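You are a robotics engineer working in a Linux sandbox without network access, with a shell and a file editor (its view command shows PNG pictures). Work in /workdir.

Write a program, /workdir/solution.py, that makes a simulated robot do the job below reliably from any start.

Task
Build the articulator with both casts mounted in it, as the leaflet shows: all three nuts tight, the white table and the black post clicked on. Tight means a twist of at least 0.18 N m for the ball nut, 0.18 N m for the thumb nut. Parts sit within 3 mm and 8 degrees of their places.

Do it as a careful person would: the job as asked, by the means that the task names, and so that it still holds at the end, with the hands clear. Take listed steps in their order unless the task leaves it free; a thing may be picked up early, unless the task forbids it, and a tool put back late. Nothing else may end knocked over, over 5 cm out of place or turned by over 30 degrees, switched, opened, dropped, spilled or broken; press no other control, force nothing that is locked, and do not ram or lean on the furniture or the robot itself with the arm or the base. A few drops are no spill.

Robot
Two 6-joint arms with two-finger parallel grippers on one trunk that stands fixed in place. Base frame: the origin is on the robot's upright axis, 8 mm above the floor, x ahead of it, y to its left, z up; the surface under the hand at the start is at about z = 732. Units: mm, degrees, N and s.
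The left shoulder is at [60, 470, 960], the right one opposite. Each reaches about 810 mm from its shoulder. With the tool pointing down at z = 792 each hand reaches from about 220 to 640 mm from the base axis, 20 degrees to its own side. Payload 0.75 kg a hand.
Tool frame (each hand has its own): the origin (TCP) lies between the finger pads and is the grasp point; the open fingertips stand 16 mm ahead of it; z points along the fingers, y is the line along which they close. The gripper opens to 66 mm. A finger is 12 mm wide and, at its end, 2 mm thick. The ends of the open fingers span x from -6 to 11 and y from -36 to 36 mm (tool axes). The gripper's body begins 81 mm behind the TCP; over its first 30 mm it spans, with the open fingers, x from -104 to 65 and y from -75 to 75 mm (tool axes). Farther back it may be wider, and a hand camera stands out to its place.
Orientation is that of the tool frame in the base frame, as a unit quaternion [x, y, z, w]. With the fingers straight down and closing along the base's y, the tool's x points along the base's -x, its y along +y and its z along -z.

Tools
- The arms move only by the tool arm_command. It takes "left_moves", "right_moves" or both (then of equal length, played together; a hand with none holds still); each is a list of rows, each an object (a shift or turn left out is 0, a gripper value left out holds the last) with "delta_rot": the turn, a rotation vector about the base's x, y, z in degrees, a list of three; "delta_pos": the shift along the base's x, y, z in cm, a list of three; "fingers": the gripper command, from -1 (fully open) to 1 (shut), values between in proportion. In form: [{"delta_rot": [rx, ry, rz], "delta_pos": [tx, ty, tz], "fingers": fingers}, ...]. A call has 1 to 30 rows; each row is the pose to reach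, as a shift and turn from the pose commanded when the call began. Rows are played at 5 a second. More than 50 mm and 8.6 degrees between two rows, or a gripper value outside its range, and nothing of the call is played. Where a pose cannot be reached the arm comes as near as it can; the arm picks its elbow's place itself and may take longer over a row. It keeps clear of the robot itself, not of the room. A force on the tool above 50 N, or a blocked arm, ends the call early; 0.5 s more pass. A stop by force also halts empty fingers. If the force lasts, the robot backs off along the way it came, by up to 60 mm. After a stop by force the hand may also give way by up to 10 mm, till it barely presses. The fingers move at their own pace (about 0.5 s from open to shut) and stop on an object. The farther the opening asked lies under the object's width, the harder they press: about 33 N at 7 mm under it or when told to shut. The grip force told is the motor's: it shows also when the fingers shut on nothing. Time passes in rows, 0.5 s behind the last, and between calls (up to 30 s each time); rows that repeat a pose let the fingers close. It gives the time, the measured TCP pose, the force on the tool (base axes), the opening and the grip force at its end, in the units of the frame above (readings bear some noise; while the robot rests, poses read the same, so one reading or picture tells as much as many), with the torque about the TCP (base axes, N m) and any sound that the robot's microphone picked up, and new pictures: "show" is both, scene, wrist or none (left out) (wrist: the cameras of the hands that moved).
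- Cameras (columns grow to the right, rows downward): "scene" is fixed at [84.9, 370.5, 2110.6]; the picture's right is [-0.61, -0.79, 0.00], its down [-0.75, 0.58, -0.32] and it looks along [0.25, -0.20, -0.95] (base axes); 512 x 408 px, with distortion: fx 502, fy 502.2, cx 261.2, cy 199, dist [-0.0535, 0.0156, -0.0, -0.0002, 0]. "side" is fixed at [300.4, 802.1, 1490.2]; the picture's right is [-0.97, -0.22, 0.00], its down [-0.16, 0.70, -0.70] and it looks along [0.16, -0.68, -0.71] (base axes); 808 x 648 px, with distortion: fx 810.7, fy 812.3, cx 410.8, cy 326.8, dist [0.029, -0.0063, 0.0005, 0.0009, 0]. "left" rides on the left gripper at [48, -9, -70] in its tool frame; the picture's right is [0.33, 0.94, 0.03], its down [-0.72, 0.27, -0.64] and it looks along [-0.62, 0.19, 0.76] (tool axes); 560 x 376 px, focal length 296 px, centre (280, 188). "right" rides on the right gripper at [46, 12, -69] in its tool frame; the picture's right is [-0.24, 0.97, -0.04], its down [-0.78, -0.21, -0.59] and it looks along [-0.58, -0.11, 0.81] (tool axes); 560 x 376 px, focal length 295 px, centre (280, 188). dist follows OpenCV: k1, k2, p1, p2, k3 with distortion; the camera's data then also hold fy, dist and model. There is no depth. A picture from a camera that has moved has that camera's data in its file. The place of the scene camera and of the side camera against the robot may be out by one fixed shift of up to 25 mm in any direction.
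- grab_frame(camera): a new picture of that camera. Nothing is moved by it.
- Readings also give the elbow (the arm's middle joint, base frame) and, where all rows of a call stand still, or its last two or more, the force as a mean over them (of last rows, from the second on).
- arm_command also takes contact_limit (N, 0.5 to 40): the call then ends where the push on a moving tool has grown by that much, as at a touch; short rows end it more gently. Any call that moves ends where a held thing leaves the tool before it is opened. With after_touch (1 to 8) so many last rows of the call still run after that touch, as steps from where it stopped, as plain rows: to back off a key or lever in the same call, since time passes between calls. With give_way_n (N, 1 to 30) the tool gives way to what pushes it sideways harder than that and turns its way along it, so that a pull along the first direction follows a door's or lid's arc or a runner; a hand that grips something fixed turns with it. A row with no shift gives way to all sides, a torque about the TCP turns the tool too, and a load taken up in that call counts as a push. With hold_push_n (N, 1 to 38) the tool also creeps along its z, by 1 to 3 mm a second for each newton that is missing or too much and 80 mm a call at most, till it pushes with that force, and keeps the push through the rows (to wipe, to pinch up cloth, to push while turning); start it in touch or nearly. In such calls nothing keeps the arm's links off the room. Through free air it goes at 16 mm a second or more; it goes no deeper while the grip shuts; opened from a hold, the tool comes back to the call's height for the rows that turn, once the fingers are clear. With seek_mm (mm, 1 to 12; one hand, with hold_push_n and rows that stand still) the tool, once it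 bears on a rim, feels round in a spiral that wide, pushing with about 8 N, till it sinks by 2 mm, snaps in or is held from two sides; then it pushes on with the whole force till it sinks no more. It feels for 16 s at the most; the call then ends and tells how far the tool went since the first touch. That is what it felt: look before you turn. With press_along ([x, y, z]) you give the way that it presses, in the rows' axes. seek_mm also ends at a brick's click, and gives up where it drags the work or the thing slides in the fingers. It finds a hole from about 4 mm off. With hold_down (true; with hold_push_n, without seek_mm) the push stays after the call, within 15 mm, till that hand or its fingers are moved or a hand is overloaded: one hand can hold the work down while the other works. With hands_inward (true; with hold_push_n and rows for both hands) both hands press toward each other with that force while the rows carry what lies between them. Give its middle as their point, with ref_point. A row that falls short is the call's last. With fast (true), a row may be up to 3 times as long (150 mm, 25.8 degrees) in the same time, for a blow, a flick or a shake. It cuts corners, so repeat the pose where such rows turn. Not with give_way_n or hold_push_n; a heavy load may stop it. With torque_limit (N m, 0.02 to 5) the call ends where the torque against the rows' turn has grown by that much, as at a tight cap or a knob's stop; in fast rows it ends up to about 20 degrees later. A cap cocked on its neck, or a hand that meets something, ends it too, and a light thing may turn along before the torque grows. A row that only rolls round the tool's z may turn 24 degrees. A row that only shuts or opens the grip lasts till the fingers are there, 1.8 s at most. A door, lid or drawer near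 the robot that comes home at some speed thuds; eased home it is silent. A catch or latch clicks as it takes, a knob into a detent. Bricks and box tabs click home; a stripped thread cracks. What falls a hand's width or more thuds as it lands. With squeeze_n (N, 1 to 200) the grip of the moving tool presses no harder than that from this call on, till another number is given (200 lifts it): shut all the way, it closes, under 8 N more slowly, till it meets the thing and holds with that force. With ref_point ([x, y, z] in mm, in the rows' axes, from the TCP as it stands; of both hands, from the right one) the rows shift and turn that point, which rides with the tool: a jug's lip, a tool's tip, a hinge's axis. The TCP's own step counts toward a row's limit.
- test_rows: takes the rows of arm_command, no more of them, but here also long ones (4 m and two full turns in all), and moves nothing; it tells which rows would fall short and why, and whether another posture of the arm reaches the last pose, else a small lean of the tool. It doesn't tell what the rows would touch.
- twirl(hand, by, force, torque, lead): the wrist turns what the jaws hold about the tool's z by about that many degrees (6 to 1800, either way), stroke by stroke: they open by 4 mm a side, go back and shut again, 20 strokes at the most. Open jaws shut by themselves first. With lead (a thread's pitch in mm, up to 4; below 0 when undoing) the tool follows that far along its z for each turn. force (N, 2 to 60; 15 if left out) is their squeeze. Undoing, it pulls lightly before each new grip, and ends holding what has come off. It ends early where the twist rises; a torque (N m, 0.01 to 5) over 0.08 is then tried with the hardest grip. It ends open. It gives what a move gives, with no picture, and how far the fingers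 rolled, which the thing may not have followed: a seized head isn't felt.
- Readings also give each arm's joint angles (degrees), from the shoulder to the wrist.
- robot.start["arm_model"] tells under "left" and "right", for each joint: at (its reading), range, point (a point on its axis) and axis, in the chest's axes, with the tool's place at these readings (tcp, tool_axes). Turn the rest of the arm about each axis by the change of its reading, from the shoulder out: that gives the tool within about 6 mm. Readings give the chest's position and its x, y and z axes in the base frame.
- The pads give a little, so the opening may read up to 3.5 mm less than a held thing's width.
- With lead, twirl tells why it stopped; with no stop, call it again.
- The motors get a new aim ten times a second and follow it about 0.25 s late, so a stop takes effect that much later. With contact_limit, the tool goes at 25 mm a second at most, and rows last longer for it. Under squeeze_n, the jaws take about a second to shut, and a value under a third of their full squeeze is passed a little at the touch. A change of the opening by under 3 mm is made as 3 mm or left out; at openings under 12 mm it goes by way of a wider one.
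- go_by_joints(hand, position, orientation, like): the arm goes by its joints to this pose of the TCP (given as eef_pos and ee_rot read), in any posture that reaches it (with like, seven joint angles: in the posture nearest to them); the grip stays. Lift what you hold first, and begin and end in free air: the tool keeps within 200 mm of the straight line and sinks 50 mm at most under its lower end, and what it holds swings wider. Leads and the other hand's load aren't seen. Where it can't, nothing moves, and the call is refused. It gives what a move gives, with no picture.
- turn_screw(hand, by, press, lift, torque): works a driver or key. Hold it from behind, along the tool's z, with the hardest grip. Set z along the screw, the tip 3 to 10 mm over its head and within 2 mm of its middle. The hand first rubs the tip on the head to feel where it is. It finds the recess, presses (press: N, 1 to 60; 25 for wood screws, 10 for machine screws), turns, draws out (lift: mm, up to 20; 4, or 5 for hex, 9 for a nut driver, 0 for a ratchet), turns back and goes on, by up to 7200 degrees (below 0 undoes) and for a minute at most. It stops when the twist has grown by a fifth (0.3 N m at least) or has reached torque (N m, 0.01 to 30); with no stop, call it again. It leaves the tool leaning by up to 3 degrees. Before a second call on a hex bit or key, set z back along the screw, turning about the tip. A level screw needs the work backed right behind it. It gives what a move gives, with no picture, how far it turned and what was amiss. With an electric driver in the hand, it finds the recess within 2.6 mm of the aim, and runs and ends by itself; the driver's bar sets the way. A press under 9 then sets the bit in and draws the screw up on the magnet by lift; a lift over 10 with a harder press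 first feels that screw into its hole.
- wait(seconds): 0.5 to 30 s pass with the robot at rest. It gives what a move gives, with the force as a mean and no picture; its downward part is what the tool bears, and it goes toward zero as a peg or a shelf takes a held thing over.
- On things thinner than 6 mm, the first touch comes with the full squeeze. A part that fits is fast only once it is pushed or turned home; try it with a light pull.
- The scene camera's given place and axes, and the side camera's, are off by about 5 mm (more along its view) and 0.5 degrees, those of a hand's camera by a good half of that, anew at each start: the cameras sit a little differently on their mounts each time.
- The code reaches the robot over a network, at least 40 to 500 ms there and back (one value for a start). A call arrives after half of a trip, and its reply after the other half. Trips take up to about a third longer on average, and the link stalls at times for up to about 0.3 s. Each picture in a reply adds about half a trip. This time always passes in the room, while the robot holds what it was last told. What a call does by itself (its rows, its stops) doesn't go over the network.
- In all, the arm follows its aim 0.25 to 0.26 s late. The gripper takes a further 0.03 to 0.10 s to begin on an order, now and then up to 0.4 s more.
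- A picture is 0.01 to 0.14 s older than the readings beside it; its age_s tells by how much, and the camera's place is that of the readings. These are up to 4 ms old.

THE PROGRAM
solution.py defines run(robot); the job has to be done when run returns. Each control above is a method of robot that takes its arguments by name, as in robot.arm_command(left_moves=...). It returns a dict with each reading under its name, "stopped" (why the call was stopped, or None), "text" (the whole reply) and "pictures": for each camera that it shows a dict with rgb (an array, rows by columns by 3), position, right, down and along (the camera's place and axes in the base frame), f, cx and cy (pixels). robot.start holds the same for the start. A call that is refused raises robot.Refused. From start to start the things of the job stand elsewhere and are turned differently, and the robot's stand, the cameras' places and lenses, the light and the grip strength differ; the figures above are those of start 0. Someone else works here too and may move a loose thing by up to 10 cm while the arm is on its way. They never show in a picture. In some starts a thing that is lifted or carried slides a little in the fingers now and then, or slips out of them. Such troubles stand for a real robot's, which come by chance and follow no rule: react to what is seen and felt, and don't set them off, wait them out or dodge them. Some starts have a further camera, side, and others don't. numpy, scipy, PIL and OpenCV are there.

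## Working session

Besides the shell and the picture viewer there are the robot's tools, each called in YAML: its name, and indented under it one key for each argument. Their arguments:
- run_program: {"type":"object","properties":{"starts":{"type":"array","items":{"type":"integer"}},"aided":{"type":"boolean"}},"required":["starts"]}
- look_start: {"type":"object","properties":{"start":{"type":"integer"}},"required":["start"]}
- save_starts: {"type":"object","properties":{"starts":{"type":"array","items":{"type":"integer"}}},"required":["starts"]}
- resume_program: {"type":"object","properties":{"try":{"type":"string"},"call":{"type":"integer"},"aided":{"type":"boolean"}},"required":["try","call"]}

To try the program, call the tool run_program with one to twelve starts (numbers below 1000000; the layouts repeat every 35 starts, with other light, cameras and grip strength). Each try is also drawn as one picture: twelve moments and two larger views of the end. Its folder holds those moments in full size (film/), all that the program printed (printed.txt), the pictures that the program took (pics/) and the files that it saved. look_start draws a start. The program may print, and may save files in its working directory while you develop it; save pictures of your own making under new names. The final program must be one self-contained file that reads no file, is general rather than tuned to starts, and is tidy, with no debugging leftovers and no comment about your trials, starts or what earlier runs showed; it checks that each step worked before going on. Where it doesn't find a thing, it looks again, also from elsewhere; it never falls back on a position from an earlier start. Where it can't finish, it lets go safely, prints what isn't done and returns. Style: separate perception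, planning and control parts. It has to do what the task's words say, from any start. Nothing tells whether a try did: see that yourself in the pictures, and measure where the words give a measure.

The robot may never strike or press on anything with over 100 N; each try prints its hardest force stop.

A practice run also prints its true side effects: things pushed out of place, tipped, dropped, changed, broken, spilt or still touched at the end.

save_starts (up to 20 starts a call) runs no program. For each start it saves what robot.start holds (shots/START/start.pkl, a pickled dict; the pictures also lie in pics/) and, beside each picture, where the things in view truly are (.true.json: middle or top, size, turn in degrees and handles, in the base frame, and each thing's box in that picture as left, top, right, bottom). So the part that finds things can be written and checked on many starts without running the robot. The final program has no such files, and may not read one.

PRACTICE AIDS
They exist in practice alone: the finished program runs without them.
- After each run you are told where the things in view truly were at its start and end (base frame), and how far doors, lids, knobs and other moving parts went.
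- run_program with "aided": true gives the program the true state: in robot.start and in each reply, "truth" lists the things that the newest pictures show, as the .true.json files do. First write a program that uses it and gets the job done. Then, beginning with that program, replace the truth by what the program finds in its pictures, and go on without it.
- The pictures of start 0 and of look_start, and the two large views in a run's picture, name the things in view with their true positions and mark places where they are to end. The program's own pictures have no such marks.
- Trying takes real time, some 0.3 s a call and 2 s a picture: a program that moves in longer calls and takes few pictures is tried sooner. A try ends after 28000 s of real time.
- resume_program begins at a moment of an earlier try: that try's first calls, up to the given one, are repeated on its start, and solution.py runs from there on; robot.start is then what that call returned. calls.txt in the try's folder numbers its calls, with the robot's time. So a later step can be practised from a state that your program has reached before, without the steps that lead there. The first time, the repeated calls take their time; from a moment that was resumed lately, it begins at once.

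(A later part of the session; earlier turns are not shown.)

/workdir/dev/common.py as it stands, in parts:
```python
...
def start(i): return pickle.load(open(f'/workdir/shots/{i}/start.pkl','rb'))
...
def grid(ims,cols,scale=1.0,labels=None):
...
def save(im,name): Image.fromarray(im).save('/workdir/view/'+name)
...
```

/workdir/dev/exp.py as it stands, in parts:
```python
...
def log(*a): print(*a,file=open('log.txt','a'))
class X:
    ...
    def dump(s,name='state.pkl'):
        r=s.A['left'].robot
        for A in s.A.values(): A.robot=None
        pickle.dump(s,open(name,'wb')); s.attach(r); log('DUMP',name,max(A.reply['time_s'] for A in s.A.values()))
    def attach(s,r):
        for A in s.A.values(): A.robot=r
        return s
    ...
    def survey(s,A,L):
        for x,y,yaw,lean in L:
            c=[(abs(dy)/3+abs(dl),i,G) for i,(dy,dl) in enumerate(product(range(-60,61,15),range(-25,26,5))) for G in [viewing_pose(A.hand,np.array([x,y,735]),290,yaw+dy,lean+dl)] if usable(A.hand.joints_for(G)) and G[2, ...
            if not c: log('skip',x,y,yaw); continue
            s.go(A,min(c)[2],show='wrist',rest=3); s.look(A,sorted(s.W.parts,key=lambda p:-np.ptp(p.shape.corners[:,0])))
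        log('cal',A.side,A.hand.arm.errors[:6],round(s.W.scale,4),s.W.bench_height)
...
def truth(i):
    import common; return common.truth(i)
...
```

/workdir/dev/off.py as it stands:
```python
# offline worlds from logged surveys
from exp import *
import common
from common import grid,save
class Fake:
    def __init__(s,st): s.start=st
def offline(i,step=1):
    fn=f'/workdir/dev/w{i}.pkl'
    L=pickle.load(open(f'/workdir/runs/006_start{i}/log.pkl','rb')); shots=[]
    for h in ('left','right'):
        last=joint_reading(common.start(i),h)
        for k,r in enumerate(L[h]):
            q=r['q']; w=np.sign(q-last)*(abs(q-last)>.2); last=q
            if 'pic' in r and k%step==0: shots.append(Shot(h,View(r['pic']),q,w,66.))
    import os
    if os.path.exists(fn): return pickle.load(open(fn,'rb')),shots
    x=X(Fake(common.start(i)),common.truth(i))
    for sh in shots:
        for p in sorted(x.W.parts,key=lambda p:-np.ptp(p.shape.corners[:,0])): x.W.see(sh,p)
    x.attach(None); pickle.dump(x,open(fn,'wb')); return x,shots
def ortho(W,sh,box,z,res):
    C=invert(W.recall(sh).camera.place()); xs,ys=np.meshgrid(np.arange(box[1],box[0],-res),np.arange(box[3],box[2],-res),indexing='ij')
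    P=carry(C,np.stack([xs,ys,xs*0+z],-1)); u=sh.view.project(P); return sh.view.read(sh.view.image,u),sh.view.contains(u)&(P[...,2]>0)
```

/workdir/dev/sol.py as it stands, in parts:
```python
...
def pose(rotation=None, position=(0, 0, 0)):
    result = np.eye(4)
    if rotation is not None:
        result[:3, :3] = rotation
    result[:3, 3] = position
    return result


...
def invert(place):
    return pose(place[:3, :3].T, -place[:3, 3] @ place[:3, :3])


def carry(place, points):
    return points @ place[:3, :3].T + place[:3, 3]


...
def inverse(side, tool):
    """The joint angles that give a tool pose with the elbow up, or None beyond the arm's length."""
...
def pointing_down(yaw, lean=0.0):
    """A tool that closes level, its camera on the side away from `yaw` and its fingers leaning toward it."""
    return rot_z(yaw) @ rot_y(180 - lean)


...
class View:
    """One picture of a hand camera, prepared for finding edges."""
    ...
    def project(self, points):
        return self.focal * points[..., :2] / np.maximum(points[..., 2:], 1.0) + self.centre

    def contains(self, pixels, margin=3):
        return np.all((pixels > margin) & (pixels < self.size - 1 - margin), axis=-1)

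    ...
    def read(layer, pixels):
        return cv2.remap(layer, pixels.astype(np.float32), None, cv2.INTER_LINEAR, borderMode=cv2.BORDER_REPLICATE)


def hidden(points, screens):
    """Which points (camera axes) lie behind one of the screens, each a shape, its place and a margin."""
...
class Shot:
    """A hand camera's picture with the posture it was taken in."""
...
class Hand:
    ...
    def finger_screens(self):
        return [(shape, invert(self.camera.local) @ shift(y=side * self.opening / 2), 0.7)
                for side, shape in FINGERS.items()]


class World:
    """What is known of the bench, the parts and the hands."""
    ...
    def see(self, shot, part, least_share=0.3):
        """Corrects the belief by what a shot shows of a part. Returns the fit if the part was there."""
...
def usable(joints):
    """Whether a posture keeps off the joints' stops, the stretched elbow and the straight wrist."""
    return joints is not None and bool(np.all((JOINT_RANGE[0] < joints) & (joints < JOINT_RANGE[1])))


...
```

run_program:
  starts: [2,3,5,7,9,12,19,20,21,25,28,31]

```text
start 2: the program ran to its end; ended at 45 s after 15 calls; force stops 0; side effects: none; picture: runs/024_start2/film.png
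truly, at the start (base frame, mm): articulator frame middle [410.0, -40.0, 790.0], turned 92.0 degrees; column middle [423.0, 247.0, 774.0], turned -168.0 degrees; column middle [566.0, -61.0, 774.0], turned 10.0 degrees; cross bar middle [563.0, 117.0, 763.0], turned -115.0 degrees; black mounting plate middle [277.0, -87.0, 750.0], turned 176.0 degrees; yellow mounted cast middle [220.0, -338.0, 760.0], turned -12.0 degrees; wax bite middle [326.0, -268.0, 762.0], turned 71.0 degrees; blue mounted cast middle [468.0, -233.0, 763.0], turned 73.0 degrees; red mounting plate middle [372.0, -417.0, 756.0], turned 10.0 degrees; upper arm middle [465.0, 163.0, 768.0], turned -115.0 degrees; incisal pin middle [332.0, 69.0, 804.0], turned -95.0 degrees; ball nut middle [327.0, 333.0, 755.0], turned 138.0 degrees; ball nut middle [305.0, -33.0, 755.0], turned -7.0 degrees; pin table middle [547.0, 312.0, 749.0], turned -58.0 degrees; thumb nut middle [406.0, 40.0, 750.0], turned -13.0 degrees; prop post middle [567.0, -110.0, 749.0], turned 146.0 degrees
truly, at the end (base frame, mm): articulator frame middle [410.0, -40.0, 790.0], turned 92.0 degrees; column middle [423.0, 247.0, 774.0], turned -168.0 degrees; column middle [566.0, -61.0, 774.0], turned 10.0 degrees; cross bar middle [563.0, 117.0, 763.0], turned -115.0 degrees; black mounting plate middle [277.0, -87.0, 750.0], turned 176.0 degrees; yellow mounted cast middle [220.0, -338.0, 760.0], turned -12.0 degrees; wax bite middle [326.0, -268.0, 762.0], turned 71.0 degrees; blue mounted cast middle [468.0, -233.0, 763.0], turned 73.0 degrees; red mounting plate middle [372.0, -417.0, 756.0], turned 10.0 degrees; upper arm middle [465.0, 163.0, 768.0], turned -115.0 degrees; incisal pin middle [332.0, 69.0, 804.0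], turned -95.0 degrees; ball nut middle [327.0, 333.0, 755.0], turned 138.0 degrees; ball nut middle [305.0, -33.0, 755.0], turned -7.0 degrees; pin table middle [547.0, 312.0, 749.0], turned -58.0 degrees; thumb nut middle [406.0, 40.0, 750.0], turned -13.0 degrees; prop post middle [567.0, -110.0, 749.0], turned 146.0 degrees

start 3: the program ran to its end; ended at 47 s after 15 calls; force stops 0; side effects: none; picture: runs/024_start3/film.png
truly, at the start (base frame, mm): articulator frame middle [450.0, -4.0, 797.0], turned -114.0 degrees; column middle [324.0, 23.0, 780.0], turned -101.0 degrees; column middle [357.0, 70.0, 780.0], turned 108.0 degrees; cross bar middle [537.0, 147.0, 766.0], turned 64.0 degrees; black mounting plate middle [307.0, -175.0, 754.0], turned -152.0 degrees; yellow mounted cast middle [268.0, -315.0, 765.0], turned 121.0 degrees; wax bite middle [359.0, -285.0, 767.0], turned -130.0 degrees; blue mounted cast middle [449.0, -346.0, 768.0], turned 20.0 degrees; red mounting plate middle [255.0, -35.0, 760.0], turned 131.0 degrees; upper arm middle [453.0, 188.0, 772.0], turned -115.0 degrees; incisal pin middle [287.0, 125.0, 812.0], turned -100.0 degrees; ball nut middle [326.0, 329.0, 759.0], turned -129.0 degrees; ball nut middle [631.0, 241.0, 759.0], turned 111.0 degrees; pin table middle [426.0, 316.0, 753.0], turned 6.0 degrees; thumb nut middle [356.0, -116.0, 753.0], turned 79.0 degrees; prop post middle [564.0, 129.0, 753.0], turned 159.0 degrees
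truly, at the end (base frame, mm): articulator frame middle [450.0, -4.0, 797.0], turned -114.0 degrees; column middle [324.0, 23.0, 780.0], turned -101.0 degrees; column middle [357.0, 70.0, 780.0], turned 108.0 degrees; cross bar middle [537.0, 147.0, 766.0], turned 64.0 degrees; black mounting plate middle [307.0, -175.0, 754.0], turned -152.0 degrees; yellow mounted cast middle [268.0, -315.0, 765.0], turned 121.0 degrees; wax bite middle [359.0, -285.0, 767.0], turned -130.0 degrees; blue mounted cast middle [449.0, -346.0, 768.0], turned 20.0 degrees; red mounting plate middle [255.0, -35.0, 760.0], turned 131.0 degrees; upper arm middle [453.0, 188.0, 772.0], turned -115.0 degrees; incisal pin middle [287.0, 125.0, 812.0], turned -100.0 degrees; ball nut middle [326.0, 329.0, 759.0], turned -129.0 degrees; ball nut middle [631.0, 241.0, 759.0], turned 111.0 degrees; pin table middle [426.0, 316.0, 753.0], turned 6.0 degrees; thumb nut middle [356.0, -116.0, 753.0], turned 79.0 degrees; prop post middle [564.0, 129.0, 753.0], turned 159.0 degrees

start 5: the program ran to its end; ended at 45 s after 15 calls; force stops 0; side effects: none; picture: runs/024_start5/film.png
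truly, at the start (base frame, mm): articulator frame middle [387.0, -84.0, 791.0], turned -113.0 degrees; column middle [271.0, -19.0, 774.0], turned -32.0 degrees; column middle [230.0, -20.0, 774.0], turned 80.0 degrees; cross bar middle [596.0, 152.0, 762.0], turned 75.0 degrees; black mounting plate middle [224.0, -135.0, 748.0], turned 3.0 degrees; yellow mounted cast middle [230.0, -213.0, 759.0], turned 122.0 degrees; wax bite middle [350.0, -238.0, 760.0], turned -63.0 degrees; blue mounted cast middle [265.0, -442.0, 762.0], turned 23.0 degrees; red mounting plate middle [350.0, -466.0, 755.0], turned -82.0 degrees; upper arm middle [481.0, 153.0, 768.0], turned 142.0 degrees; incisal pin middle [354.0, 118.0, 806.0], turned -105.0 degrees; ball nut middle [317.0, 139.0, 764.0], turned -172.0 degrees; ball nut middle [259.0, 53.0, 754.0], turned -25.0 degrees; pin table middle [498.0, 24.0, 747.0], turned -75.0 degrees; thumb nut middle [516.0, -73.0, 748.0], turned -135.0 degrees; prop post middle [385.0, 353.0, 747.0], turned 171.0 degrees
truly, at the end (base frame, mm): articulator frame middle [387.0, -84.0, 791.0], turned -113.0 degrees; column middle [271.0, -19.0, 774.0], turned -32.0 degrees; column middle [230.0, -20.0, 774.0], turned 80.0 degrees; cross bar middle [596.0, 152.0, 762.0], turned 75.0 degrees; black mounting plate middle [224.0, -135.0, 748.0], turned 3.0 degrees; yellow mounted cast middle [230.0, -213.0, 759.0], turned 122.0 degrees; wax bite middle [350.0, -238.0, 760.0], turned -63.0 degrees; blue mounted cast middle [265.0, -442.0, 762.0], turned 23.0 degrees; red mounting plate middle [350.0, -466.0, 755.0], turned -82.0 degrees; upper arm middle [481.0, 153.0, 768.0], turned 142.0 degrees; incisal pin middle [354.0, 118.0, 806.0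], turned -105.0 degrees; ball nut middle [317.0, 139.0, 764.0], turned -172.0 degrees; ball nut middle [259.0, 53.0, 754.0], turned -25.0 degrees; pin table middle [498.0, 24.0, 747.0], turned -75.0 degrees; thumb nut middle [516.0, -73.0, 748.0], turned -135.0 degrees; prop post middle [385.0, 353.0, 747.0], turned 171.0 degrees

start 7: the program ran to its end; ended at 46 s after 15 calls; force stops 0; side effects: none; picture: runs/024_start7/film.png
truly, at the start (base frame, mm): articulator frame middle [450.0, -65.0, 787.0], turned -86.0 degrees; column middle [391.0, 284.0, 770.0], turned -171.0 degrees; column middle [321.0, -56.0, 770.0], turned 6.0 degrees; cross bar middle [574.0, 167.0, 757.0], turned 76.0 degrees; black mounting plate middle [543.0, -252.0, 744.0], turned 167.0 degrees; yellow mounted cast middle [414.0, -354.0, 755.0], turned 93.0 degrees; wax bite middle [422.0, -192.0, 757.0], turned -72.0 degrees; blue mounted cast middle [578.0, -351.0, 758.0], turned 56.0 degrees; red mounting plate middle [335.0, -268.0, 750.0], turned 90.0 degrees; upper arm middle [448.0, 138.0, 763.0], turned 86.0 degrees; incisal pin middle [363.0, 87.0, 802.0], turned 133.0 degrees; ball nut middle [308.0, 331.0, 749.0], turned 103.0 degrees; ball nut middle [257.0, 318.0, 749.0], turned 115.0 degrees; pin table middle [310.0, -4.0, 743.0], turned 65.0 degrees; thumb nut middle [594.0, 274.0, 743.0], turned 99.0 degrees; prop post middle [455.0, 281.0, 743.0], turned 160.0 degrees
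truly, at the end (base frame, mm): articulator frame middle [450.0, -65.0, 787.0], turned -86.0 degrees; column middle [391.0, 284.0, 770.0], turned -171.0 degrees; column middle [321.0, -56.0, 770.0], turned 6.0 degrees; cross bar middle [574.0, 167.0, 757.0], turned 76.0 degrees; black mounting plate middle [543.0, -252.0, 744.0], turned 167.0 degrees; yellow mounted cast middle [414.0, -354.0, 755.0], turned 93.0 degrees; wax bite middle [422.0, -192.0, 757.0], turned -72.0 degrees; blue mounted cast middle [578.0, -351.0, 758.0], turned 56.0 degrees; red mounting plate middle [335.0, -268.0, 750.0], turned 90.0 degrees; upper arm middle [448.0, 138.0, 763.0], turned 86.0 degrees; incisal pin middle [363.0, 87.0, 802.0], turned 133.0 degrees; ball nut middle [308.0, 331.0, 749.0], turned 103.0 degrees; ball nut middle [257.0, 318.0, 749.0], turned 115.0 degrees; pin table middle [310.0, -4.0, 743.0], turned 65.0 degrees; thumb nut middle [594.0, 274.0, 743.0], turned 99.0 degrees; prop post middle [455.0, 281.0, 743.0], turned 160.0 degrees

start 9: the program ran to its end; ended at 46 s after 15 calls; force stops 0; side effects: none; picture: runs/024_start9/film.png
truly, at the start (base frame, mm): articulator frame middle [385.0, -198.0, 790.0], turned 172.0 degrees; column middle [365.0, -49.0, 773.0], turned 133.0 degrees; column middle [431.0, -68.0, 773.0], turned 81.0 degrees; cross bar middle [563.0, 51.0, 761.0], turned 65.0 degrees; black mounting plate middle [257.0, -178.0, 748.0], turned 69.0 degrees; yellow mounted cast middle [323.0, -356.0, 758.0], turned -63.0 degrees; wax bite middle [430.0, -370.0, 759.0], turned -25.0 degrees; blue mounted cast middle [267.0, -490.0, 761.0], turned -177.0 degrees; red mounting plate middle [205.0, -379.0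, 754.0], turned 91.0 degrees; upper arm middle [480.0, 82.0, 767.0], turned 142.0 degrees; incisal pin middle [344.0, 24.0, 805.0], turned -92.0 degrees; ball nut middle [320.0, 241.0, 753.0], turned 26.0 degrees; ball nut middle [510.0, -66.0, 753.0], turned 123.0 degrees; pin table middle [506.0, 239.0, 747.0], turned -80.0 degrees; thumb nut middle [268.0, -105.0, 747.0], turned 16.0 degrees; prop post middle [507.0, -167.0, 746.0], turned -118.0 degrees
truly, at the end (base frame, mm): articulator frame middle [385.0, -198.0, 790.0], turned 172.0 degrees; column middle [365.0, -49.0, 773.0], turned 133.0 degrees; column middle [431.0, -68.0, 773.0], turned 81.0 degrees; cross bar middle [563.0, 51.0, 761.0], turned 65.0 degrees; black mounting plate middle [257.0, -178.0, 748.0], turned 69.0 degrees; yellow mounted cast middle [323.0, -356.0, 758.0], turned -63.0 degrees; wax bite middle [430.0, -370.0, 759.0], turned -25.0 degrees; blue mounted cast middle [267.0, -490.0, 761.0], turned -177.0 degrees; red mounting plate middle [205.0, -379.0, 754.0], turned 91.0 degrees; upper arm middle [480.0, 82.0, 767.0], turned 142.0 degrees; incisal pin middle [344.0, 24.0, 805.0], turned -92.0 degrees; ball nut middle [320.0, 241.0, 753.0], turned 26.0 degrees; ball nut middle [510.0, -66.0, 753.0], turned 123.0 degrees; pin table middle [506.0, 239.0, 747.0], turned -80.0 degrees; thumb nut middle [268.0, -105.0, 747.0], turned 16.0 degrees; prop post middle [507.0, -167.0, 746.0], turned -118.0 degrees

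start 12: the program ran to its end; ended at 46 s after 15 calls; force stops 0; side effects: none; picture: runs/024_start12/film.png
truly, at the start (base frame, mm): articulator frame middle [302.0, -95.0, 794.0], turned -42.0 degrees; column middle [648.0, 145.0, 777.0], turned -110.0 degrees; column middle [545.0, -5.0, 777.0], turned 119.0 degrees; cross bar middle [591.0, 118.0, 766.0], turned -95.0 degrees; black mounting plate middle [430.0, -279.0, 752.0], turned -100.0 degrees; yellow mounted cast middle [355.0, -404.0, 763.0], turned 141.0 degrees; wax bite middle [330.0, -307.0, 764.0], turned -97.0 degrees; blue mounted cast middle [251.0, -222.0, 766.0], turned -14.0 degrees; red mounting plate middle [402.0, -476.0, 759.0], turned -8.0 degrees; upper arm middle [481.0, 146.0, 771.0], turned -98.0 degrees; incisal pin middle [327.0, 99.0, 808.0], turned -85.0 degrees; ball nut middle [342.0, 352.0, 758.0], turned -92.0 degrees; ball nut middle [477.0, 349.0, 758.0], turned 121.0 degrees; pin table middle [540.0, -84.0, 751.0], turned 14.0 degrees; thumb nut middle [522.0, 268.0, 752.0], turned 10.0 degrees; prop post middle [309.0, 165.0, 761.0], turned 78.0 degrees
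truly, at the end (base frame, mm): articulator frame middle [302.0, -95.0, 794.0], turned -42.0 degrees; column middle [648.0, 145.0, 777.0], turned -110.0 degrees; column middle [545.0, -5.0, 777.0], turned 119.0 degrees; cross bar middle [591.0, 118.0, 766.0], turned -95.0 degrees; black mounting plate middle [430.0, -279.0, 752.0], turned -100.0 degrees; yellow mounted cast middle [355.0, -404.0, 763.0], turned 141.0 degrees; wax bite middle [330.0, -307.0, 764.0], turned -97.0 degrees; blue mounted cast middle [251.0, -222.0, 766.0], turned -14.0 degrees; red mounting plate middle [402.0, -476.0, 759.0], turned -8.0 degrees; upper arm middle [481.0, 146.0, 771.0], turned -98.0 degrees; incisal pin middle [327.0, 99.0, 808.0], turned -85.0 degrees; ball nut middle [342.0, 352.0, 758.0], turned -92.0 degrees; ball nut middle [477.0, 349.0, 758.0], turned 121.0 degrees; pin table middle [540.0, -84.0, 751.0], turned 14.0 degrees; thumb nut middle [522.0, 268.0, 752.0], turned 10.0 degrees; prop post middle [309.0, 165.0, 761.0], turned 78.0 degrees

start 19: the program ran to its end; ended at 45 s after 15 calls; force stops 0; side effects: none; picture: runs/024_start19/film.png
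truly, at the start (base frame, mm): articulator frame middle [381.0, -117.0, 795.0], turned 160.0 degrees; column middle [527.0, 226.0, 779.0], turned -5.0 degrees; column middle [513.0, -107.0, 779.0], turned -125.0 degrees; cross bar middle [619.0, 66.0, 768.0], turned 86.0 degrees; black mounting plate middle [305.0, -265.0, 755.0], turned -16.0 degrees; yellow mounted cast middle [643.0, -418.0, 765.0], turned -77.0 degrees; wax bite middle [404.0, -316.0, 766.0], turned -95.0 degrees; blue mounted cast middle [535.0, -487.0, 768.0], turned -125.0 degrees; red mounting plate middle [540.0, -181.0, 761.0], turned 157.0 degrees; upper arm middle [514.0, 90.0, 773.0], turned -99.0 degrees; incisal pin middle [353.0, 57.0, 809.0], turned -93.0 degrees; ball nut middle [647.0, 192.0, 760.0], turned 53.0 degrees; ball nut middle [589.0, -71.0, 760.0], turned 5.0 degrees; pin table middle [422.0, 312.0, 754.0], turned -148.0 degrees; thumb nut middle [328.0, 118.0, 764.0], turned 123.0 degrees; prop post middle [372.0, -16.0, 754.0], turned 64.0 degrees
truly, at the end (base frame, mm): articulator frame middle [381.0, -117.0, 795.0], turned 160.0 degrees; column middle [527.0, 226.0, 779.0], turned -5.0 degrees; column middle [513.0, -107.0, 779.0], turned -125.0 degrees; cross bar middle [619.0, 66.0, 768.0], turned 86.0 degrees; black mounting plate middle [305.0, -265.0, 755.0], turned -16.0 degrees; yellow mounted cast middle [643.0, -418.0, 765.0], turned -77.0 degrees; wax bite middle [404.0, -316.0, 766.0], turned -95.0 degrees; blue mounted cast middle [535.0, -487.0, 768.0], turned -125.0 degrees; red mounting plate middle [540.0, -181.0, 761.0], turned 157.0 degrees; upper arm middle [514.0, 90.0, 773.0], turned -99.0 degrees; incisal pin middle [353.0, 57.0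, 809.0], turned -93.0 degrees; ball nut middle [647.0, 192.0, 760.0], turned 53.0 degrees; ball nut middle [589.0, -71.0, 760.0], turned 5.0 degrees; pin table middle [422.0, 312.0, 754.0], turned -148.0 degrees; thumb nut middle [328.0, 118.0, 764.0], turned 123.0 degrees; prop post middle [372.0, -16.0, 754.0], turned 64.0 degrees

start 20: the program ran to its end; ended at 53 s after 15 calls; force stops 0; side effects: none; picture: runs/024_start20/film.png
truly, at the start (base frame, mm): articulator frame middle [375.0, -5.0, 787.0], turned 97.0 degrees; column middle [466.0, 157.0, 769.0], turned 149.0 degrees; column middle [320.0, 302.0, 779.0], turned -61.0 degrees; cross bar middle [493.0, 278.0, 757.0], turned 84.0 degrees; black mounting plate middle [526.0, -187.0, 744.0], turned -129.0 degrees; yellow mounted cast middle [511.0, 40.0, 755.0], turned -109.0 degrees; wax bite middle [355.0, -352.0, 756.0], turned 108.0 degrees; blue mounted cast middle [513.0, -332.0, 758.0], turned -89.0 degrees; red mounting plate middle [687.0, -180.0, 750.0], turned 69.0 degrees; upper arm middle [395.0, 255.0, 763.0], turned 37.0 degrees; incisal pin middle [333.0, 183.0, 802.0], turned -83.0 degrees; ball nut middle [255.0, 321.0, 759.0], turned -19.0 degrees; ball nut middle [331.0, 415.0, 750.0], turned -97.0 degrees; pin table middle [526.0, 395.0, 743.0], turned -140.0 degrees; thumb nut middle [396.0, 377.0, 744.0], turned 116.0 degrees; prop post middle [318.0, 134.0, 743.0], turned -178.0 degrees
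truly, at the end (base frame, mm): articulator frame middle [375.0, -5.0, 787.0], turned 97.0 degrees; column middle [466.0, 157.0, 769.0], turned 149.0 degrees; column middle [320.0, 302.0, 779.0], turned -61.0 degrees; cross bar middle [493.0, 278.0, 757.0], turned 84.0 degrees; black mounting plate middle [526.0, -187.0, 744.0], turned -129.0 degrees; yellow mounted cast middle [511.0, 40.0, 755.0], turned -109.0 degrees; wax bite middle [355.0, -352.0, 756.0], turned 108.0 degrees; blue mounted cast middle [513.0, -332.0, 758.0], turned -89.0 degrees; red mounting plate middle [687.0, -180.0, 750.0], turned 69.0 degrees; upper arm middle [395.0, 255.0, 763.0], turned 37.0 degrees; incisal pin middle [333.0, 183.0, 802.0], turned -83.0 degrees; ball nut middle [255.0, 321.0, 759.0], turned -19.0 degrees; ball nut middle [331.0, 415.0, 750.0], turned -97.0 degrees; pin table middle [526.0, 395.0, 743.0], turned -140.0 degrees; thumb nut middle [396.0, 377.0, 744.0], turned 116.0 degrees; prop post middle [318.0, 134.0, 743.0], turned -178.0 degrees

start 21: the program ran to its end; ended at 45 s after 15 calls; force stops 0; side effects: none; picture: runs/024_start21/film.png
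truly, at the start (base frame, mm): articulator frame middle [439.0, -8.0, 781.0], turned 174.0 degrees; column middle [440.0, 351.0, 764.0], turned 107.0 degrees; column middle [328.0, -32.0, 764.0], turned -35.0 degrees; cross bar middle [663.0, 150.0, 751.0], turned 76.0 degrees; black mounting plate middle [457.0, -418.0, 739.0], turned -35.0 degrees; yellow mounted cast middle [498.0, -241.0, 750.0], turned 18.0 degrees; wax bite middle [372.0, -299.0, 752.0], turned 170.0 degrees; blue mounted cast middle [557.0, -143.0, 753.0], turned -148.0 degrees; red mounting plate middle [628.0, -294.0, 745.0], turned -27.0 degrees; upper arm middle [546.0, 175.0, 756.0], turned 170.0 degrees; incisal pin middle [415.0, 109.0, 796.0], turned -95.0 degrees; ball nut middle [358.0, 320.0, 744.0], turned 169.0 degrees; ball nut middle [635.0, 313.0, 744.0], turned 99.0 degrees; pin table middle [492.0, 320.0, 738.0], turned -17.0 degrees; thumb nut middle [412.0, 271.0, 748.0], turned -116.0 degrees; prop post middle [618.0, -66.0, 738.0], turned 22.0 degrees
truly, at the end (base frame, mm): articulator frame middle [439.0, -8.0, 781.0], turned 174.0 degrees; column middle [440.0, 351.0, 764.0], turned 107.0 degrees; column middle [328.0, -32.0, 764.0], turned -35.0 degrees; cross bar middle [663.0, 150.0, 751.0], turned 76.0 degrees; black mounting plate middle [457.0, -418.0, 739.0], turned -35.0 degrees; yellow mounted cast middle [498.0, -241.0, 750.0], turned 18.0 degrees; wax bite middle [372.0, -299.0, 752.0], turned 170.0 degrees; blue mounted cast middle [557.0, -143.0, 753.0], turned -148.0 degrees; red mounting plate middle [628.0, -294.0, 745.0], turned -27.0 degrees; upper arm middle [546.0, 175.0, 756.0], turned 170.0 degrees; incisal pin middle [415.0, 109.0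, 796.0], turned -95.0 degrees; ball nut middle [358.0, 320.0, 744.0], turned 169.0 degrees; ball nut middle [635.0, 313.0, 744.0], turned 99.0 degrees; pin table middle [492.0, 320.0, 738.0], turned -17.0 degrees; thumb nut middle [412.0, 271.0, 748.0], turned -116.0 degrees; prop post middle [618.0, -66.0, 738.0], turned 22.0 degrees

start 25: the program ran to its end; ended at 49 s after 15 calls; force stops 0; side effects: none; picture: runs/024_start25/film.png
truly, at the start (base frame, mm): articulator frame middle [419.0, -143.0, 795.0], turned -106.0 degrees; column middle [289.0, -88.0, 778.0], turned 165.0 degrees; column middle [453.0, 288.0, 778.0], turned -128.0 degrees; cross bar middle [605.0, 40.0, 767.0], turned 53.0 degrees; black mounting plate middle [346.0, -397.0, 754.0], turned 104.0 degrees; yellow mounted cast middle [274.0, -352.0, 764.0], turned 178.0 degrees; wax bite middle [380.0, -305.0, 766.0], turned -143.0 degrees; blue mounted cast middle [551.0, -168.0, 767.0], turned -57.0 degrees; red mounting plate middle [288.0, -236.0, 760.0], turned 22.0 degrees; upper arm middle [517.0, 71.0, 772.0], turned 143.0 degrees; incisal pin middle [384.0, 32.0, 809.0], turned -106.0 degrees; ball nut middle [543.0, 175.0, 759.0], turned 107.0 degrees; ball nut middle [294.0, -130.0, 759.0], turned 77.0 degrees; pin table middle [382.0, 202.0, 762.0], turned 105.0 degrees; thumb nut middle [309.0, -38.0, 753.0], turned 95.0 degrees; prop post middle [593.0, -43.0, 753.0], turned 180.0 degrees
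truly, at the end (base frame, mm): articulator frame middle [419.0, -143.0, 795.0], turned -106.0 degrees; column middle [289.0, -88.0, 778.0], turned 165.0 degrees; column middle [453.0, 288.0, 778.0], turned -128.0 degrees; cross bar middle [605.0, 40.0, 767.0], turned 53.0 degrees; black mounting plate middle [346.0, -397.0, 754.0], turned 104.0 degrees; yellow mounted cast middle [274.0, -352.0, 764.0], turned 178.0 degrees; wax bite middle [380.0, -305.0, 766.0], turned -143.0 degrees; blue mounted cast middle [551.0, -168.0, 767.0], turned -57.0 degrees; red mounting plate middle [288.0, -236.0, 760.0], turned 22.0 degrees; upper arm middle [517.0, 71.0, 772.0], turned 143.0 degrees; incisal pin middle [384.0, 32.0, 809.0], turned -106.0 degrees; ball nut middle [543.0, 175.0, 759.0], turned 107.0 degrees; ball nut middle [294.0, -130.0, 759.0], turned 77.0 degrees; pin table middle [382.0, 202.0, 762.0], turned 105.0 degrees; thumb nut middle [309.0, -38.0, 753.0], turned 95.0 degrees; prop post middle [593.0, -43.0, 753.0], turned 180.0 degrees

start 28: the program ran to its end; ended at 46 s after 15 calls; force stops 0; side effects: none; picture: runs/024_start28/film.png
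truly, at the start (base frame, mm): articulator frame middle [366.0, -22.0, 789.0], turned -176.0 degrees; column middle [529.0, 101.0, 772.0], turned -160.0 degrees; column middle [231.0, 207.0, 772.0], turned 16.0 degrees; cross bar middle [563.0, 211.0, 759.0], turned -98.0 degrees; black mounting plate middle [428.0, -342.0, 747.0], turned 173.0 degrees; yellow mounted cast middle [335.0, -226.0, 758.0], turned -68.0 degrees; wax bite middle [532.0, -218.0, 759.0], turned 77.0 degrees; blue mounted cast middle [687.0, -303.0, 760.0], turned -152.0 degrees; red mounting plate middle [557.0, -101.0, 753.0], turned -43.0 degrees; upper arm middle [456.0, 226.0, 765.0], turned -98.0 degrees; incisal pin middle [356.0, 110.0, 803.0], turned -80.0 degrees; ball nut middle [334.0, 181.0, 762.0], turned -164.0 degrees; ball nut middle [468.0, 133.0, 752.0], turned 176.0 degrees; pin table middle [303.0, 105.0, 756.0], turned -134.0 degrees; thumb nut middle [355.0, 323.0, 747.0], turned -173.0 degrees; prop post middle [403.0, -140.0, 746.0], turned -122.0 degrees
truly, at the end (base frame, mm): articulator frame middle [366.0, -22.0, 789.0], turned -176.0 degrees; column middle [529.0, 101.0, 772.0], turned -160.0 degrees; column middle [231.0, 207.0, 772.0], turned 16.0 degrees; cross bar middle [563.0, 211.0, 759.0], turned -98.0 degrees; black mounting plate middle [428.0, -342.0, 747.0], turned 173.0 degrees; yellow mounted cast middle [335.0, -226.0, 758.0], turned -68.0 degrees; wax bite middle [532.0, -218.0, 759.0], turned 77.0 degrees; blue mounted cast middle [687.0, -303.0, 760.0], turned -152.0 degrees; red mounting plate middle [557.0, -101.0, 753.0], turned -43.0 degrees; upper arm middle [456.0, 226.0, 765.0], turned -98.0 degrees; incisal pin middle [356.0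, 110.0, 803.0], turned -80.0 degrees; ball nut middle [334.0, 181.0, 762.0], turned -164.0 degrees; ball nut middle [468.0, 133.0, 752.0], turned 176.0 degrees; pin table middle [303.0, 105.0, 756.0], turned -134.0 degrees; thumb nut middle [355.0, 323.0, 747.0], turned -173.0 degrees; prop post middle [403.0, -140.0, 746.0], turned -122.0 degrees

start 31: the program ran to its end; ended at 50 s after 15 calls; force stops 0; side effects: none; picture: runs/024_start31/film.png
truly, at the start (base frame, mm): articulator frame middle [301.0, 124.0, 789.0], turned 86.0 degrees; column middle [211.0, 314.0, 782.0], turned -112.0 degrees; column middle [404.0, 117.0, 773.0], turned -78.0 degrees; cross bar middle [482.0, 343.0, 762.0], turned 101.0 degrees; black mounting plate middle [475.0, -201.0, 748.0], turned -144.0 degrees; yellow mounted cast middle [245.0, -157.0, 759.0], turned 67.0 degrees; wax bite middle [264.0, -84.0, 760.0], turned -42.0 degrees; blue mounted cast middle [441.0, -108.0, 762.0], turned -28.0 degrees; red mounting plate middle [447.0, 45.0, 755.0], turned -96.0 degrees; upper arm middle [381.0, 312.0, 767.0], turned 34.0 degrees; incisal pin middle [251.0, 303.0, 803.0], turned -90.0 degrees; ball nut middle [465.0, 456.0, 754.0], turned -47.0 degrees; ball nut middle [364.0, 219.0, 754.0], turned 121.0 degrees; pin table middle [414.0, 432.0, 748.0], turned 76.0 degrees; thumb nut middle [203.0, 12.0, 748.0], turned -98.0 degrees; prop post middle [449.0, 199.0, 747.0], turned 103.0 degrees
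truly, at the end (base frame, mm): articulator frame middle [301.0, 124.0, 789.0], turned 86.0 degrees; column middle [211.0, 314.0, 782.0], turned -112.0 degrees; column middle [404.0, 117.0, 773.0], turned -78.0 degrees; cross bar middle [482.0, 343.0, 762.0], turned 101.0 degrees; black mounting plate middle [475.0, -201.0, 748.0], turned -144.0 degrees; yellow mounted cast middle [245.0, -157.0, 759.0], turned 67.0 degrees; wax bite middle [264.0, -84.0, 760.0], turned -42.0 degrees; blue mounted cast middle [441.0, -108.0, 762.0], turned -28.0 degrees; red mounting plate middle [447.0, 45.0, 755.0], turned -96.0 degrees; upper arm middle [381.0, 312.0, 767.0], turned 34.0 degrees; incisal pin middle [251.0, 303.0, 803.0], turned -90.0 degrees; ball nut middle [465.0, 456.0, 754.0], turned -47.0 degrees; ball nut middle [364.0, 219.0, 754.0], turned 121.0 degrees; pin table middle [414.0, 432.0, 748.0], turned 76.0 degrees; thumb nut middle [203.0, 12.0, 748.0], turned -98.0 degrees; prop post middle [449.0, 199.0, 747.0], turned 103.0 degrees
```

```bash
cd /workdir/dev; export OPENBLAS_NUM_THREADS=1; rm -f ../view/a.png; python - <<'E'
from common import *
st,L=pickle.load(open('../runs/024_start20/survey.pkl','rb'))
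save(grid([l[1]['rgb'] for l in L],4,.8,list(range(16))),'a.png')
E
```

```text
(no output)
```

View /workdir/view/a.png

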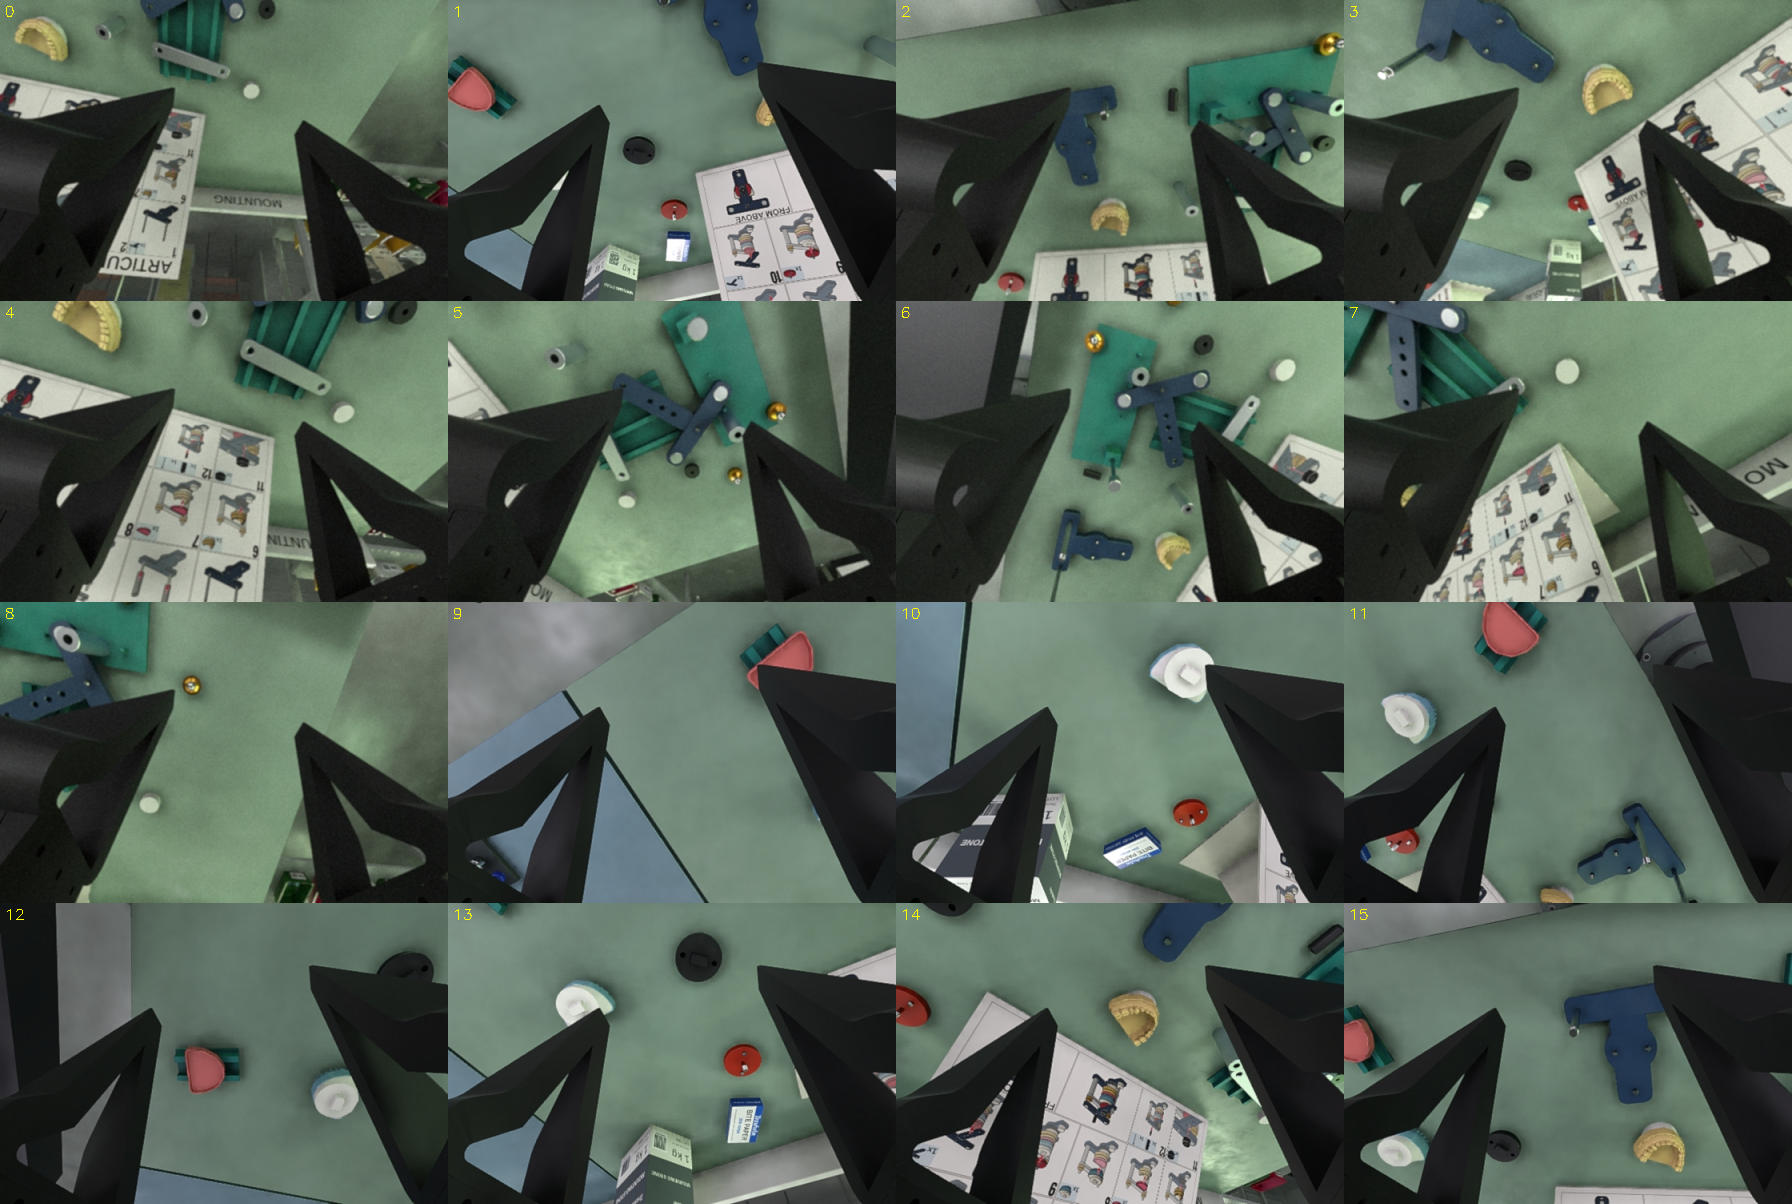

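```bash
cd /workdir/dev; export OPENBLAS_NUM_THREADS=1; cat > cover.py <<'E'
from exp import *
import common
xs,ys=np.meshgrid(np.arange(200,731,20.),np.arange(-100,541,20.),indexing='ij'); P=np.c_[xs.ravel(),ys.ravel(),0*xs.ravel()+750]
M=[]
for i in (0,5,20):
    st=common.start(i); W=World(st); h=W.hands['left']; v=View(st['pictures']['left']); m=np.full((376,560),255,np.uint8)
    for sh,pl,_ in h.finger_screens():
        u,w=np.meshgrid(np.arange(0,560,4),np.arange(0,376,4)); r=np.c_[(np.c_[u.ravel(),w.ravel()]-v.centre)/v.focal,np.ones(u.size)]*300
        m[cv2.resize(hidden(r,[(sh,pl,.7)]).reshape(u.shape).astype(np.uint8),(560,376))>0]=0
    m[0]=m[-1]=0; m[:,0]=m[:,-1]=0; M.append((h,v,cv2.distanceTransform(m,cv2.DIST_L2,3)))
def cov(G):
    o=[]
    for h,v,D in M:
        C=G@h.camera.local; p=carry(invert(C),P); u=v.project(p); d=np.linalg.norm(p,axis=1); ok=v.contains(u)&(p[:,2]>50); ui=np.clip(u.astype(int),0,(559,375))
        o.append(ok*np.clip(D[ui[:,1],ui[:,0]]*p[:,2]/296/30-.5,0,1)*np.clip((600-d)/200,0,1)*np.clip(((C[2,3]-750)/d-.6)/.15,0,1))
    return np.concatenate(o)
old=((290,60,935,-15,-18),(440,60,930,-60,0),(490,200,950,5,-5),(360,220,930,55,-12),(300,270,960,-80,-22),(520,400,940,-50,-10),(330,450,935,5,-22))
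def tot(c):
    c=c.reshape(3,*xs.shape).copy(); c[:,:,:11]+=c[:,:,10::-1].copy(); return c[:,:,5:]
g=lambda c:pose(pointing_down(c[3],c[4]),c[:3])
print(tot(sum(cov(g(c)) for c in old)).mean(0)[::-3,::-3])
C=[c for c in product(range(240,561,40),range(0,561,40),(960,1010,1060),range(-90,91,30),(-30,-15,0)) if (lambda q:usable(q) and q[4]<116 and q[2]>40)(inverse('left',g(c)))]
K=np.array([tot(cov(g(c))) for c in C],np.float32); print(len(C))
S=[]
f=lambda t:np.exp(-.9*t).sum((-1,-2,-3))
for it in range(27):
    if len(S)==9: S.pop(0)
    S.append(int(np.argmin(f(K+K[S].sum(0)))))
print(sorted((C[k] for k in S),key=lambda c:c[1])); print(K[S].sum(0).mean(0)[::-3,::-3])
E
python cover.py
```

```text
[[0.67 0.   0.01 1.02 1.3  1.19 0.9  0.12 0.   0.  ]
 [1.   0.06 0.02 1.44 2.   1.89 1.58 0.44 0.28 0.  ]
 [1.16 1.25 1.18 1.42 1.95 1.87 1.98 1.07 0.78 1.17]
 [0.84 1.56 2.76 2.52 0.72 1.   1.03 1.96 3.23 3.45]
 [1.   1.57 3.56 3.54 1.56 0.93 0.4  1.96 4.1  4.18]
 [1.   1.34 2.35 2.69 1.47 0.64 1.34 2.   2.23 3.45]
 [0.37 1.38 1.45 2.   2.53 2.4  1.32 1.73 2.32 2.29]
 [0.4  1.   0.92 0.82 2.02 3.   1.46 1.99 2.17 1.33]
 [0.96 0.27 0.   0.   1.68 1.75 0.79 0.82 1.42 1.62]]
6124
[(480, 80, 1060, 90, -30), (480, 240, 1010, -60, -15), (240, 240, 1060, -90, -30), (520, 320, 1010, -60, -15), (360, 360, 1060, -90, -30), (520, 360, 1060, -90, -30), (240, 400, 1060, -90, -30), (240, 400, 1060, -90, -30), (560, 440, 1060, -90, -30)]
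[[2.06 1.76 1.55 1.26 0.73 1.65 1.98 1.83 1.23 1.31]
 [2.41 3.55 3.86 2.11 2.41 2.46 3.09 2.38 1.89 2.61]
 [2.05 3.43 4.52 4.36 3.71 3.59 3.38 2.97 2.41 3.62]
 [2.36 3.64 3.08 4.82 5.   4.86 4.44 3.41 2.74 3.49]
 [2.54 2.92 2.59 3.46 5.11 4.14 4.16 3.16 2.68 2.77]
 [2.16 2.64 1.89 2.12 2.88 4.33 3.37 3.16 3.25 3.11]
 [1.82 3.19 3.86 3.95 4.13 4.26 4.85 3.28 3.13 3.08]
 [1.77 2.93 3.51 3.6  3.91 3.95 3.64 3.01 2.64 2.56]
 [1.44 2.42 2.63 3.23 3.05 2.7  2.57 2.2  2.29 2.6 ]]
```

```bash
cd /workdir/dev; export OPENBLAS_NUM_THREADS=1; python - <<'E'
s=open('cover.py').read().split('S=[]')[0]
exec(s)
f=lambda t:np.exp(-.9*t).sum((-1,-2,-3))
Y=np.array([c[3] for c in C]); slots=[(-90,),(-90,),(-90,-60),(-60,),(-30,),(0,),(0,30),(30,60),(60,90),(90,)]
S=[]
for it in range(40):
    if len(S)==10: S.pop(0)
    S.append(int(np.argmin(f(K+K[S].sum(0))+1e6*~np.isin(Y,slots[it%10]))))
print(sorted((C[k] for k in S),key=lambda c:c[3])); print(K[S].sum(0).mean(0)[::-3,::-3])
E
```

```text
[[0.67 0.   0.01 1.02 1.3  1.19 0.9  0.12 0.   0.  ]
 [1.   0.06 0.02 1.44 2.   1.89 1.58 0.44 0.28 0.  ]
 [1.16 1.25 1.18 1.42 1.95 1.87 1.98 1.07 0.78 1.17]
 [0.84 1.56 2.76 2.52 0.72 1.   1.03 1.96 3.23 3.45]
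 [1.   1.57 3.56 3.54 1.56 0.93 0.4  1.96 4.1  4.18]
 [1.   1.34 2.35 2.69 1.47 0.64 1.34 2.   2.23 3.45]
 [0.37 1.38 1.45 2.   2.53 2.4  1.32 1.73 2.32 2.29]
 [0.4  1.   0.92 0.82 2.02 3.   1.46 1.99 2.17 1.33]
 [0.96 0.27 0.   0.   1.68 1.75 0.79 0.82 1.42 1.62]]
6124
[(520, 280, 1010, -90, -15), (520, 360, 1060, -90, -30), (240, 400, 1010, -90, -30), (520, 320, 1010, -60, -15), (240, 40, 1010, -30, -15), (320, 400, 1060, 0, -30), (480, 320, 1010, 30, -30), (440, 120, 1060, 60, -30), (360, 160, 1060, 90, -30), (480, 280, 1060, 90, -30)]
[[1.29 1.84 1.28 1.7  1.17 1.6  1.36 1.03 0.8  0.82]
 [1.67 2.61 2.82 2.65 3.3  2.31 2.34 2.39 1.85 1.57]
 [1.84 3.29 3.8  4.4  4.37 3.61 3.61 3.25 2.95 2.47]
 [2.49 3.96 4.25 5.01 5.31 4.07 4.3  3.34 3.16 3.22]
 [2.07 4.09 4.3  4.9  5.94 3.47 4.28 3.   4.04 4.63]
 [2.32 3.39 3.36 4.36 5.14 4.63 3.48 2.78 4.62 4.49]
 [2.18 3.07 3.74 4.87 5.41 5.08 4.03 3.11 4.02 4.03]
 [2.06 3.58 4.71 3.86 2.86 3.49 4.15 4.15 3.44 4.06]
 [1.75 2.89 3.47 3.09 2.74 3.54 3.89 3.64 2.98 3.36]]
```

```bash
cd /workdir/dev; export OPENBLAS_NUM_THREADS=1; cat col.py; cat > sv.py <<'E'
from exp import *
import common,glob,os
from common import grid,save
from off import Fake,ortho
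STARTS=[2,3,5,7,9,12,19,20,21,25,28,31]
def load(i,run='*'):
    st,L=pickle.load(open(sorted(glob.glob(f'/workdir/runs/{run}_start{i}/survey.pkl'))[-1],'rb'))
    return st,[Shot(h,View(p),q,w,o) for h,p,q,w,o in L]
def known(i):
    st,shots=load(i); fn=f'/tmp/k{i}.pkl'
    if os.path.exists(fn): return pickle.load(open(fn,'rb')),shots
    x=X(Fake(st),common.truth(i%35))
    for rep in range(2):
      for sh in shots:
        for p in sorted(x.W.parts,key=lambda p:-np.ptp(p.shape.corners[:,0]))[:16 if rep else 8]: x.W.see(sh,p,.3 if rep else .8)
    x.attach(None); pickle.dump(x,open(fn,'wb')); return x,shots
E
python - <<'E'
from sv import *
import time
np.set_printoptions(precision=2)
for i in STARTS:
    t=time.time(); x,shots=known(i); o=[]
    for h in ('left','right'):
        B=[]
        for s in shots:
            if s.side!=h: continue
            im,ok=ortho(x.W,s,(300,600,-500,500),x.W.bench_height,6); l=np.log(im[ok&(im.max(2)>70)]+10); B.append(np.median(np.c_[l.mean(1),l[:,0]-l[:,1],(l[:,0]+l[:,1])/2-l[:,2]],0))
        o+=[np.median(B,0),np.std(B,0)[0].round(2),x.W.hands[h].arm.errors[3:6].round(1)]
    print(i,*o,round(x.W.scale,3),round(time.time()-t))
E
```

```text
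from off import *
def sil(W,sh,p,shrink=1):
    C=invert(W.recall(sh).camera.place())@W.sized(p.place()); m=np.zeros(sh.view.image.shape[:2],np.uint8)
    for s in p.shape.solids: cv2.fillConvexPoly(m,cv2.convexHull(sh.view.project(carry(C,s.corners)).round().astype(np.int32)),1)
    return m
D=[]
for i in range(35):
    x=X(Fake(common.start(i)),common.truth(i)); W=x.W
    for A in x.A.values():
        sh=A.shot(); ok=[p for p in sorted(W.parts,key=lambda p:-np.ptp(p.shape.corners[:,0])) if W.see(sh,p,.6)]
        if len(ok)<3: continue
        v=sh.view; fm=np.zeros(v.image.shape[:2],np.uint8)
        for shape,pl,_ in A.hand.finger_screens():
            for s in shape.solids: cv2.fillConvexPoly(fm,cv2.convexHull(v.project(carry(pl,s.corners)).round().astype(np.int32)),1)
        fm=cv2.dilate(fm,np.ones((15,15)))>0; M={p:sil(W,sh,p) for p in W.parts}; tot=sum(M.values())
        C=A.hand.camera.place(); uu,vv=np.meshgrid(np.arange(560),np.arange(376)); r=np.stack([(uu-280)/v.focal,(vv-188)/v.focal,uu*0+1],-1)@C[:3,:3].T; P=C[:3,3]+r*((W.bench_height-C[2,3])/np.minimum(r[...,2:],-.01))
        b=(P[...,0]>330)&(P[...,0]<560)&(abs(P[...,1])<420)&~fm&(tot==0); L=np.log(v.image+10); bc=np.median(L[b],0)
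        D.append((i,'bench',bc,L[b][::40]-bc))
        for p in ok:
            m=(cv2.erode(M[p],np.ones((3,3)))>0)&~fm&(tot==1)
            if m.sum()>20: D.append((i,p.kind.name,bc,L[m][::max(1,m.sum()//150)]-bc))
pickle.dump(D,open('col.pkl','wb'))
2 [ 4.9  -0.08  0.18] 0.04 [ 2.1 -1.3 -5.5] [ 4.95 -0.05  0.15] 0.04 [ 0.1 -0.7  0.8] 0.956 1
3 [ 5.01 -0.1   0.08] 0.07 [ 0.7 -0.4  0.3] [ 5.03 -0.18  0.07] 0.06 [-1.5  0.3 -0.2] 1.026 1
5 [ 4.99 -0.1   0.05] 0.05 [-1.3 -1.1  0.4] [ 4.97 -0.07  0.07] 0.04 [-0.3 -0.1  2.5] 1.014 1
7 [ 5.15 -0.07  0.06] 0.09 [3.4 4.1 3.4] [ 5.16 -0.13  0.05] 0.05 [3.3 0.8 2.9] 1.031 1
9 [ 4.8  -0.08  0.09] 0.08 [-4.3 -0.1  2.8] [ 4.92 -0.03  0.18] 0.05 [ 1.6 -4.5  2.3] 1.005 1
12 [ 4.89 -0.06  0.04] 0.06 [ 2.8 -1.9 -0.5] [ 4.91 -0.17  0.04] 0.07 [-0.8 -3.5  1.1] 0.984 1
19 [ 4.79 -0.26 -0.04] 0.07 [ 1.9 -0.6  0.4] [ 4.94 -0.16  0.11] 0.05 [-0.7 -1.  -1. ] 0.959 1
20 [ 4.85 -0.19  0.1 ] 0.04 [ 1.5 -0.3  0.5] [ 4.84 -0.18  0.03] 0.06 [ 3.1 -0.6  1.6] 1.012 1
21 [ 4.79 -0.06  0.11] 0.06 [-0.7  0.3 -0.4] [ 4.92 -0.08  0.2 ] 0.05 [-0.3 -1.2 -1.2] 0.998 1
25 [ 5.06 -0.11  0.18] 0.08 [-0.2 -0.4  0.7] [ 5.03 -0.14  0.13] 0.05 [-2.9  2.3  1.9] 0.976 1
28 [ 4.96 -0.16 -0.07] 0.06 [2.2 0.3 0.5] [ 4.99 -0.17  0.03] 0.08 [ 2.6  1.5 -1.9] 0.994 1
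31 [ 4.59 -0.05  0.19] 0.06 [ 0.5 -1.4 -1.3] [ 4.68 -0.08  0.07] 0.03 [ 1.8 -1.9  3.8] 0.961 1
```

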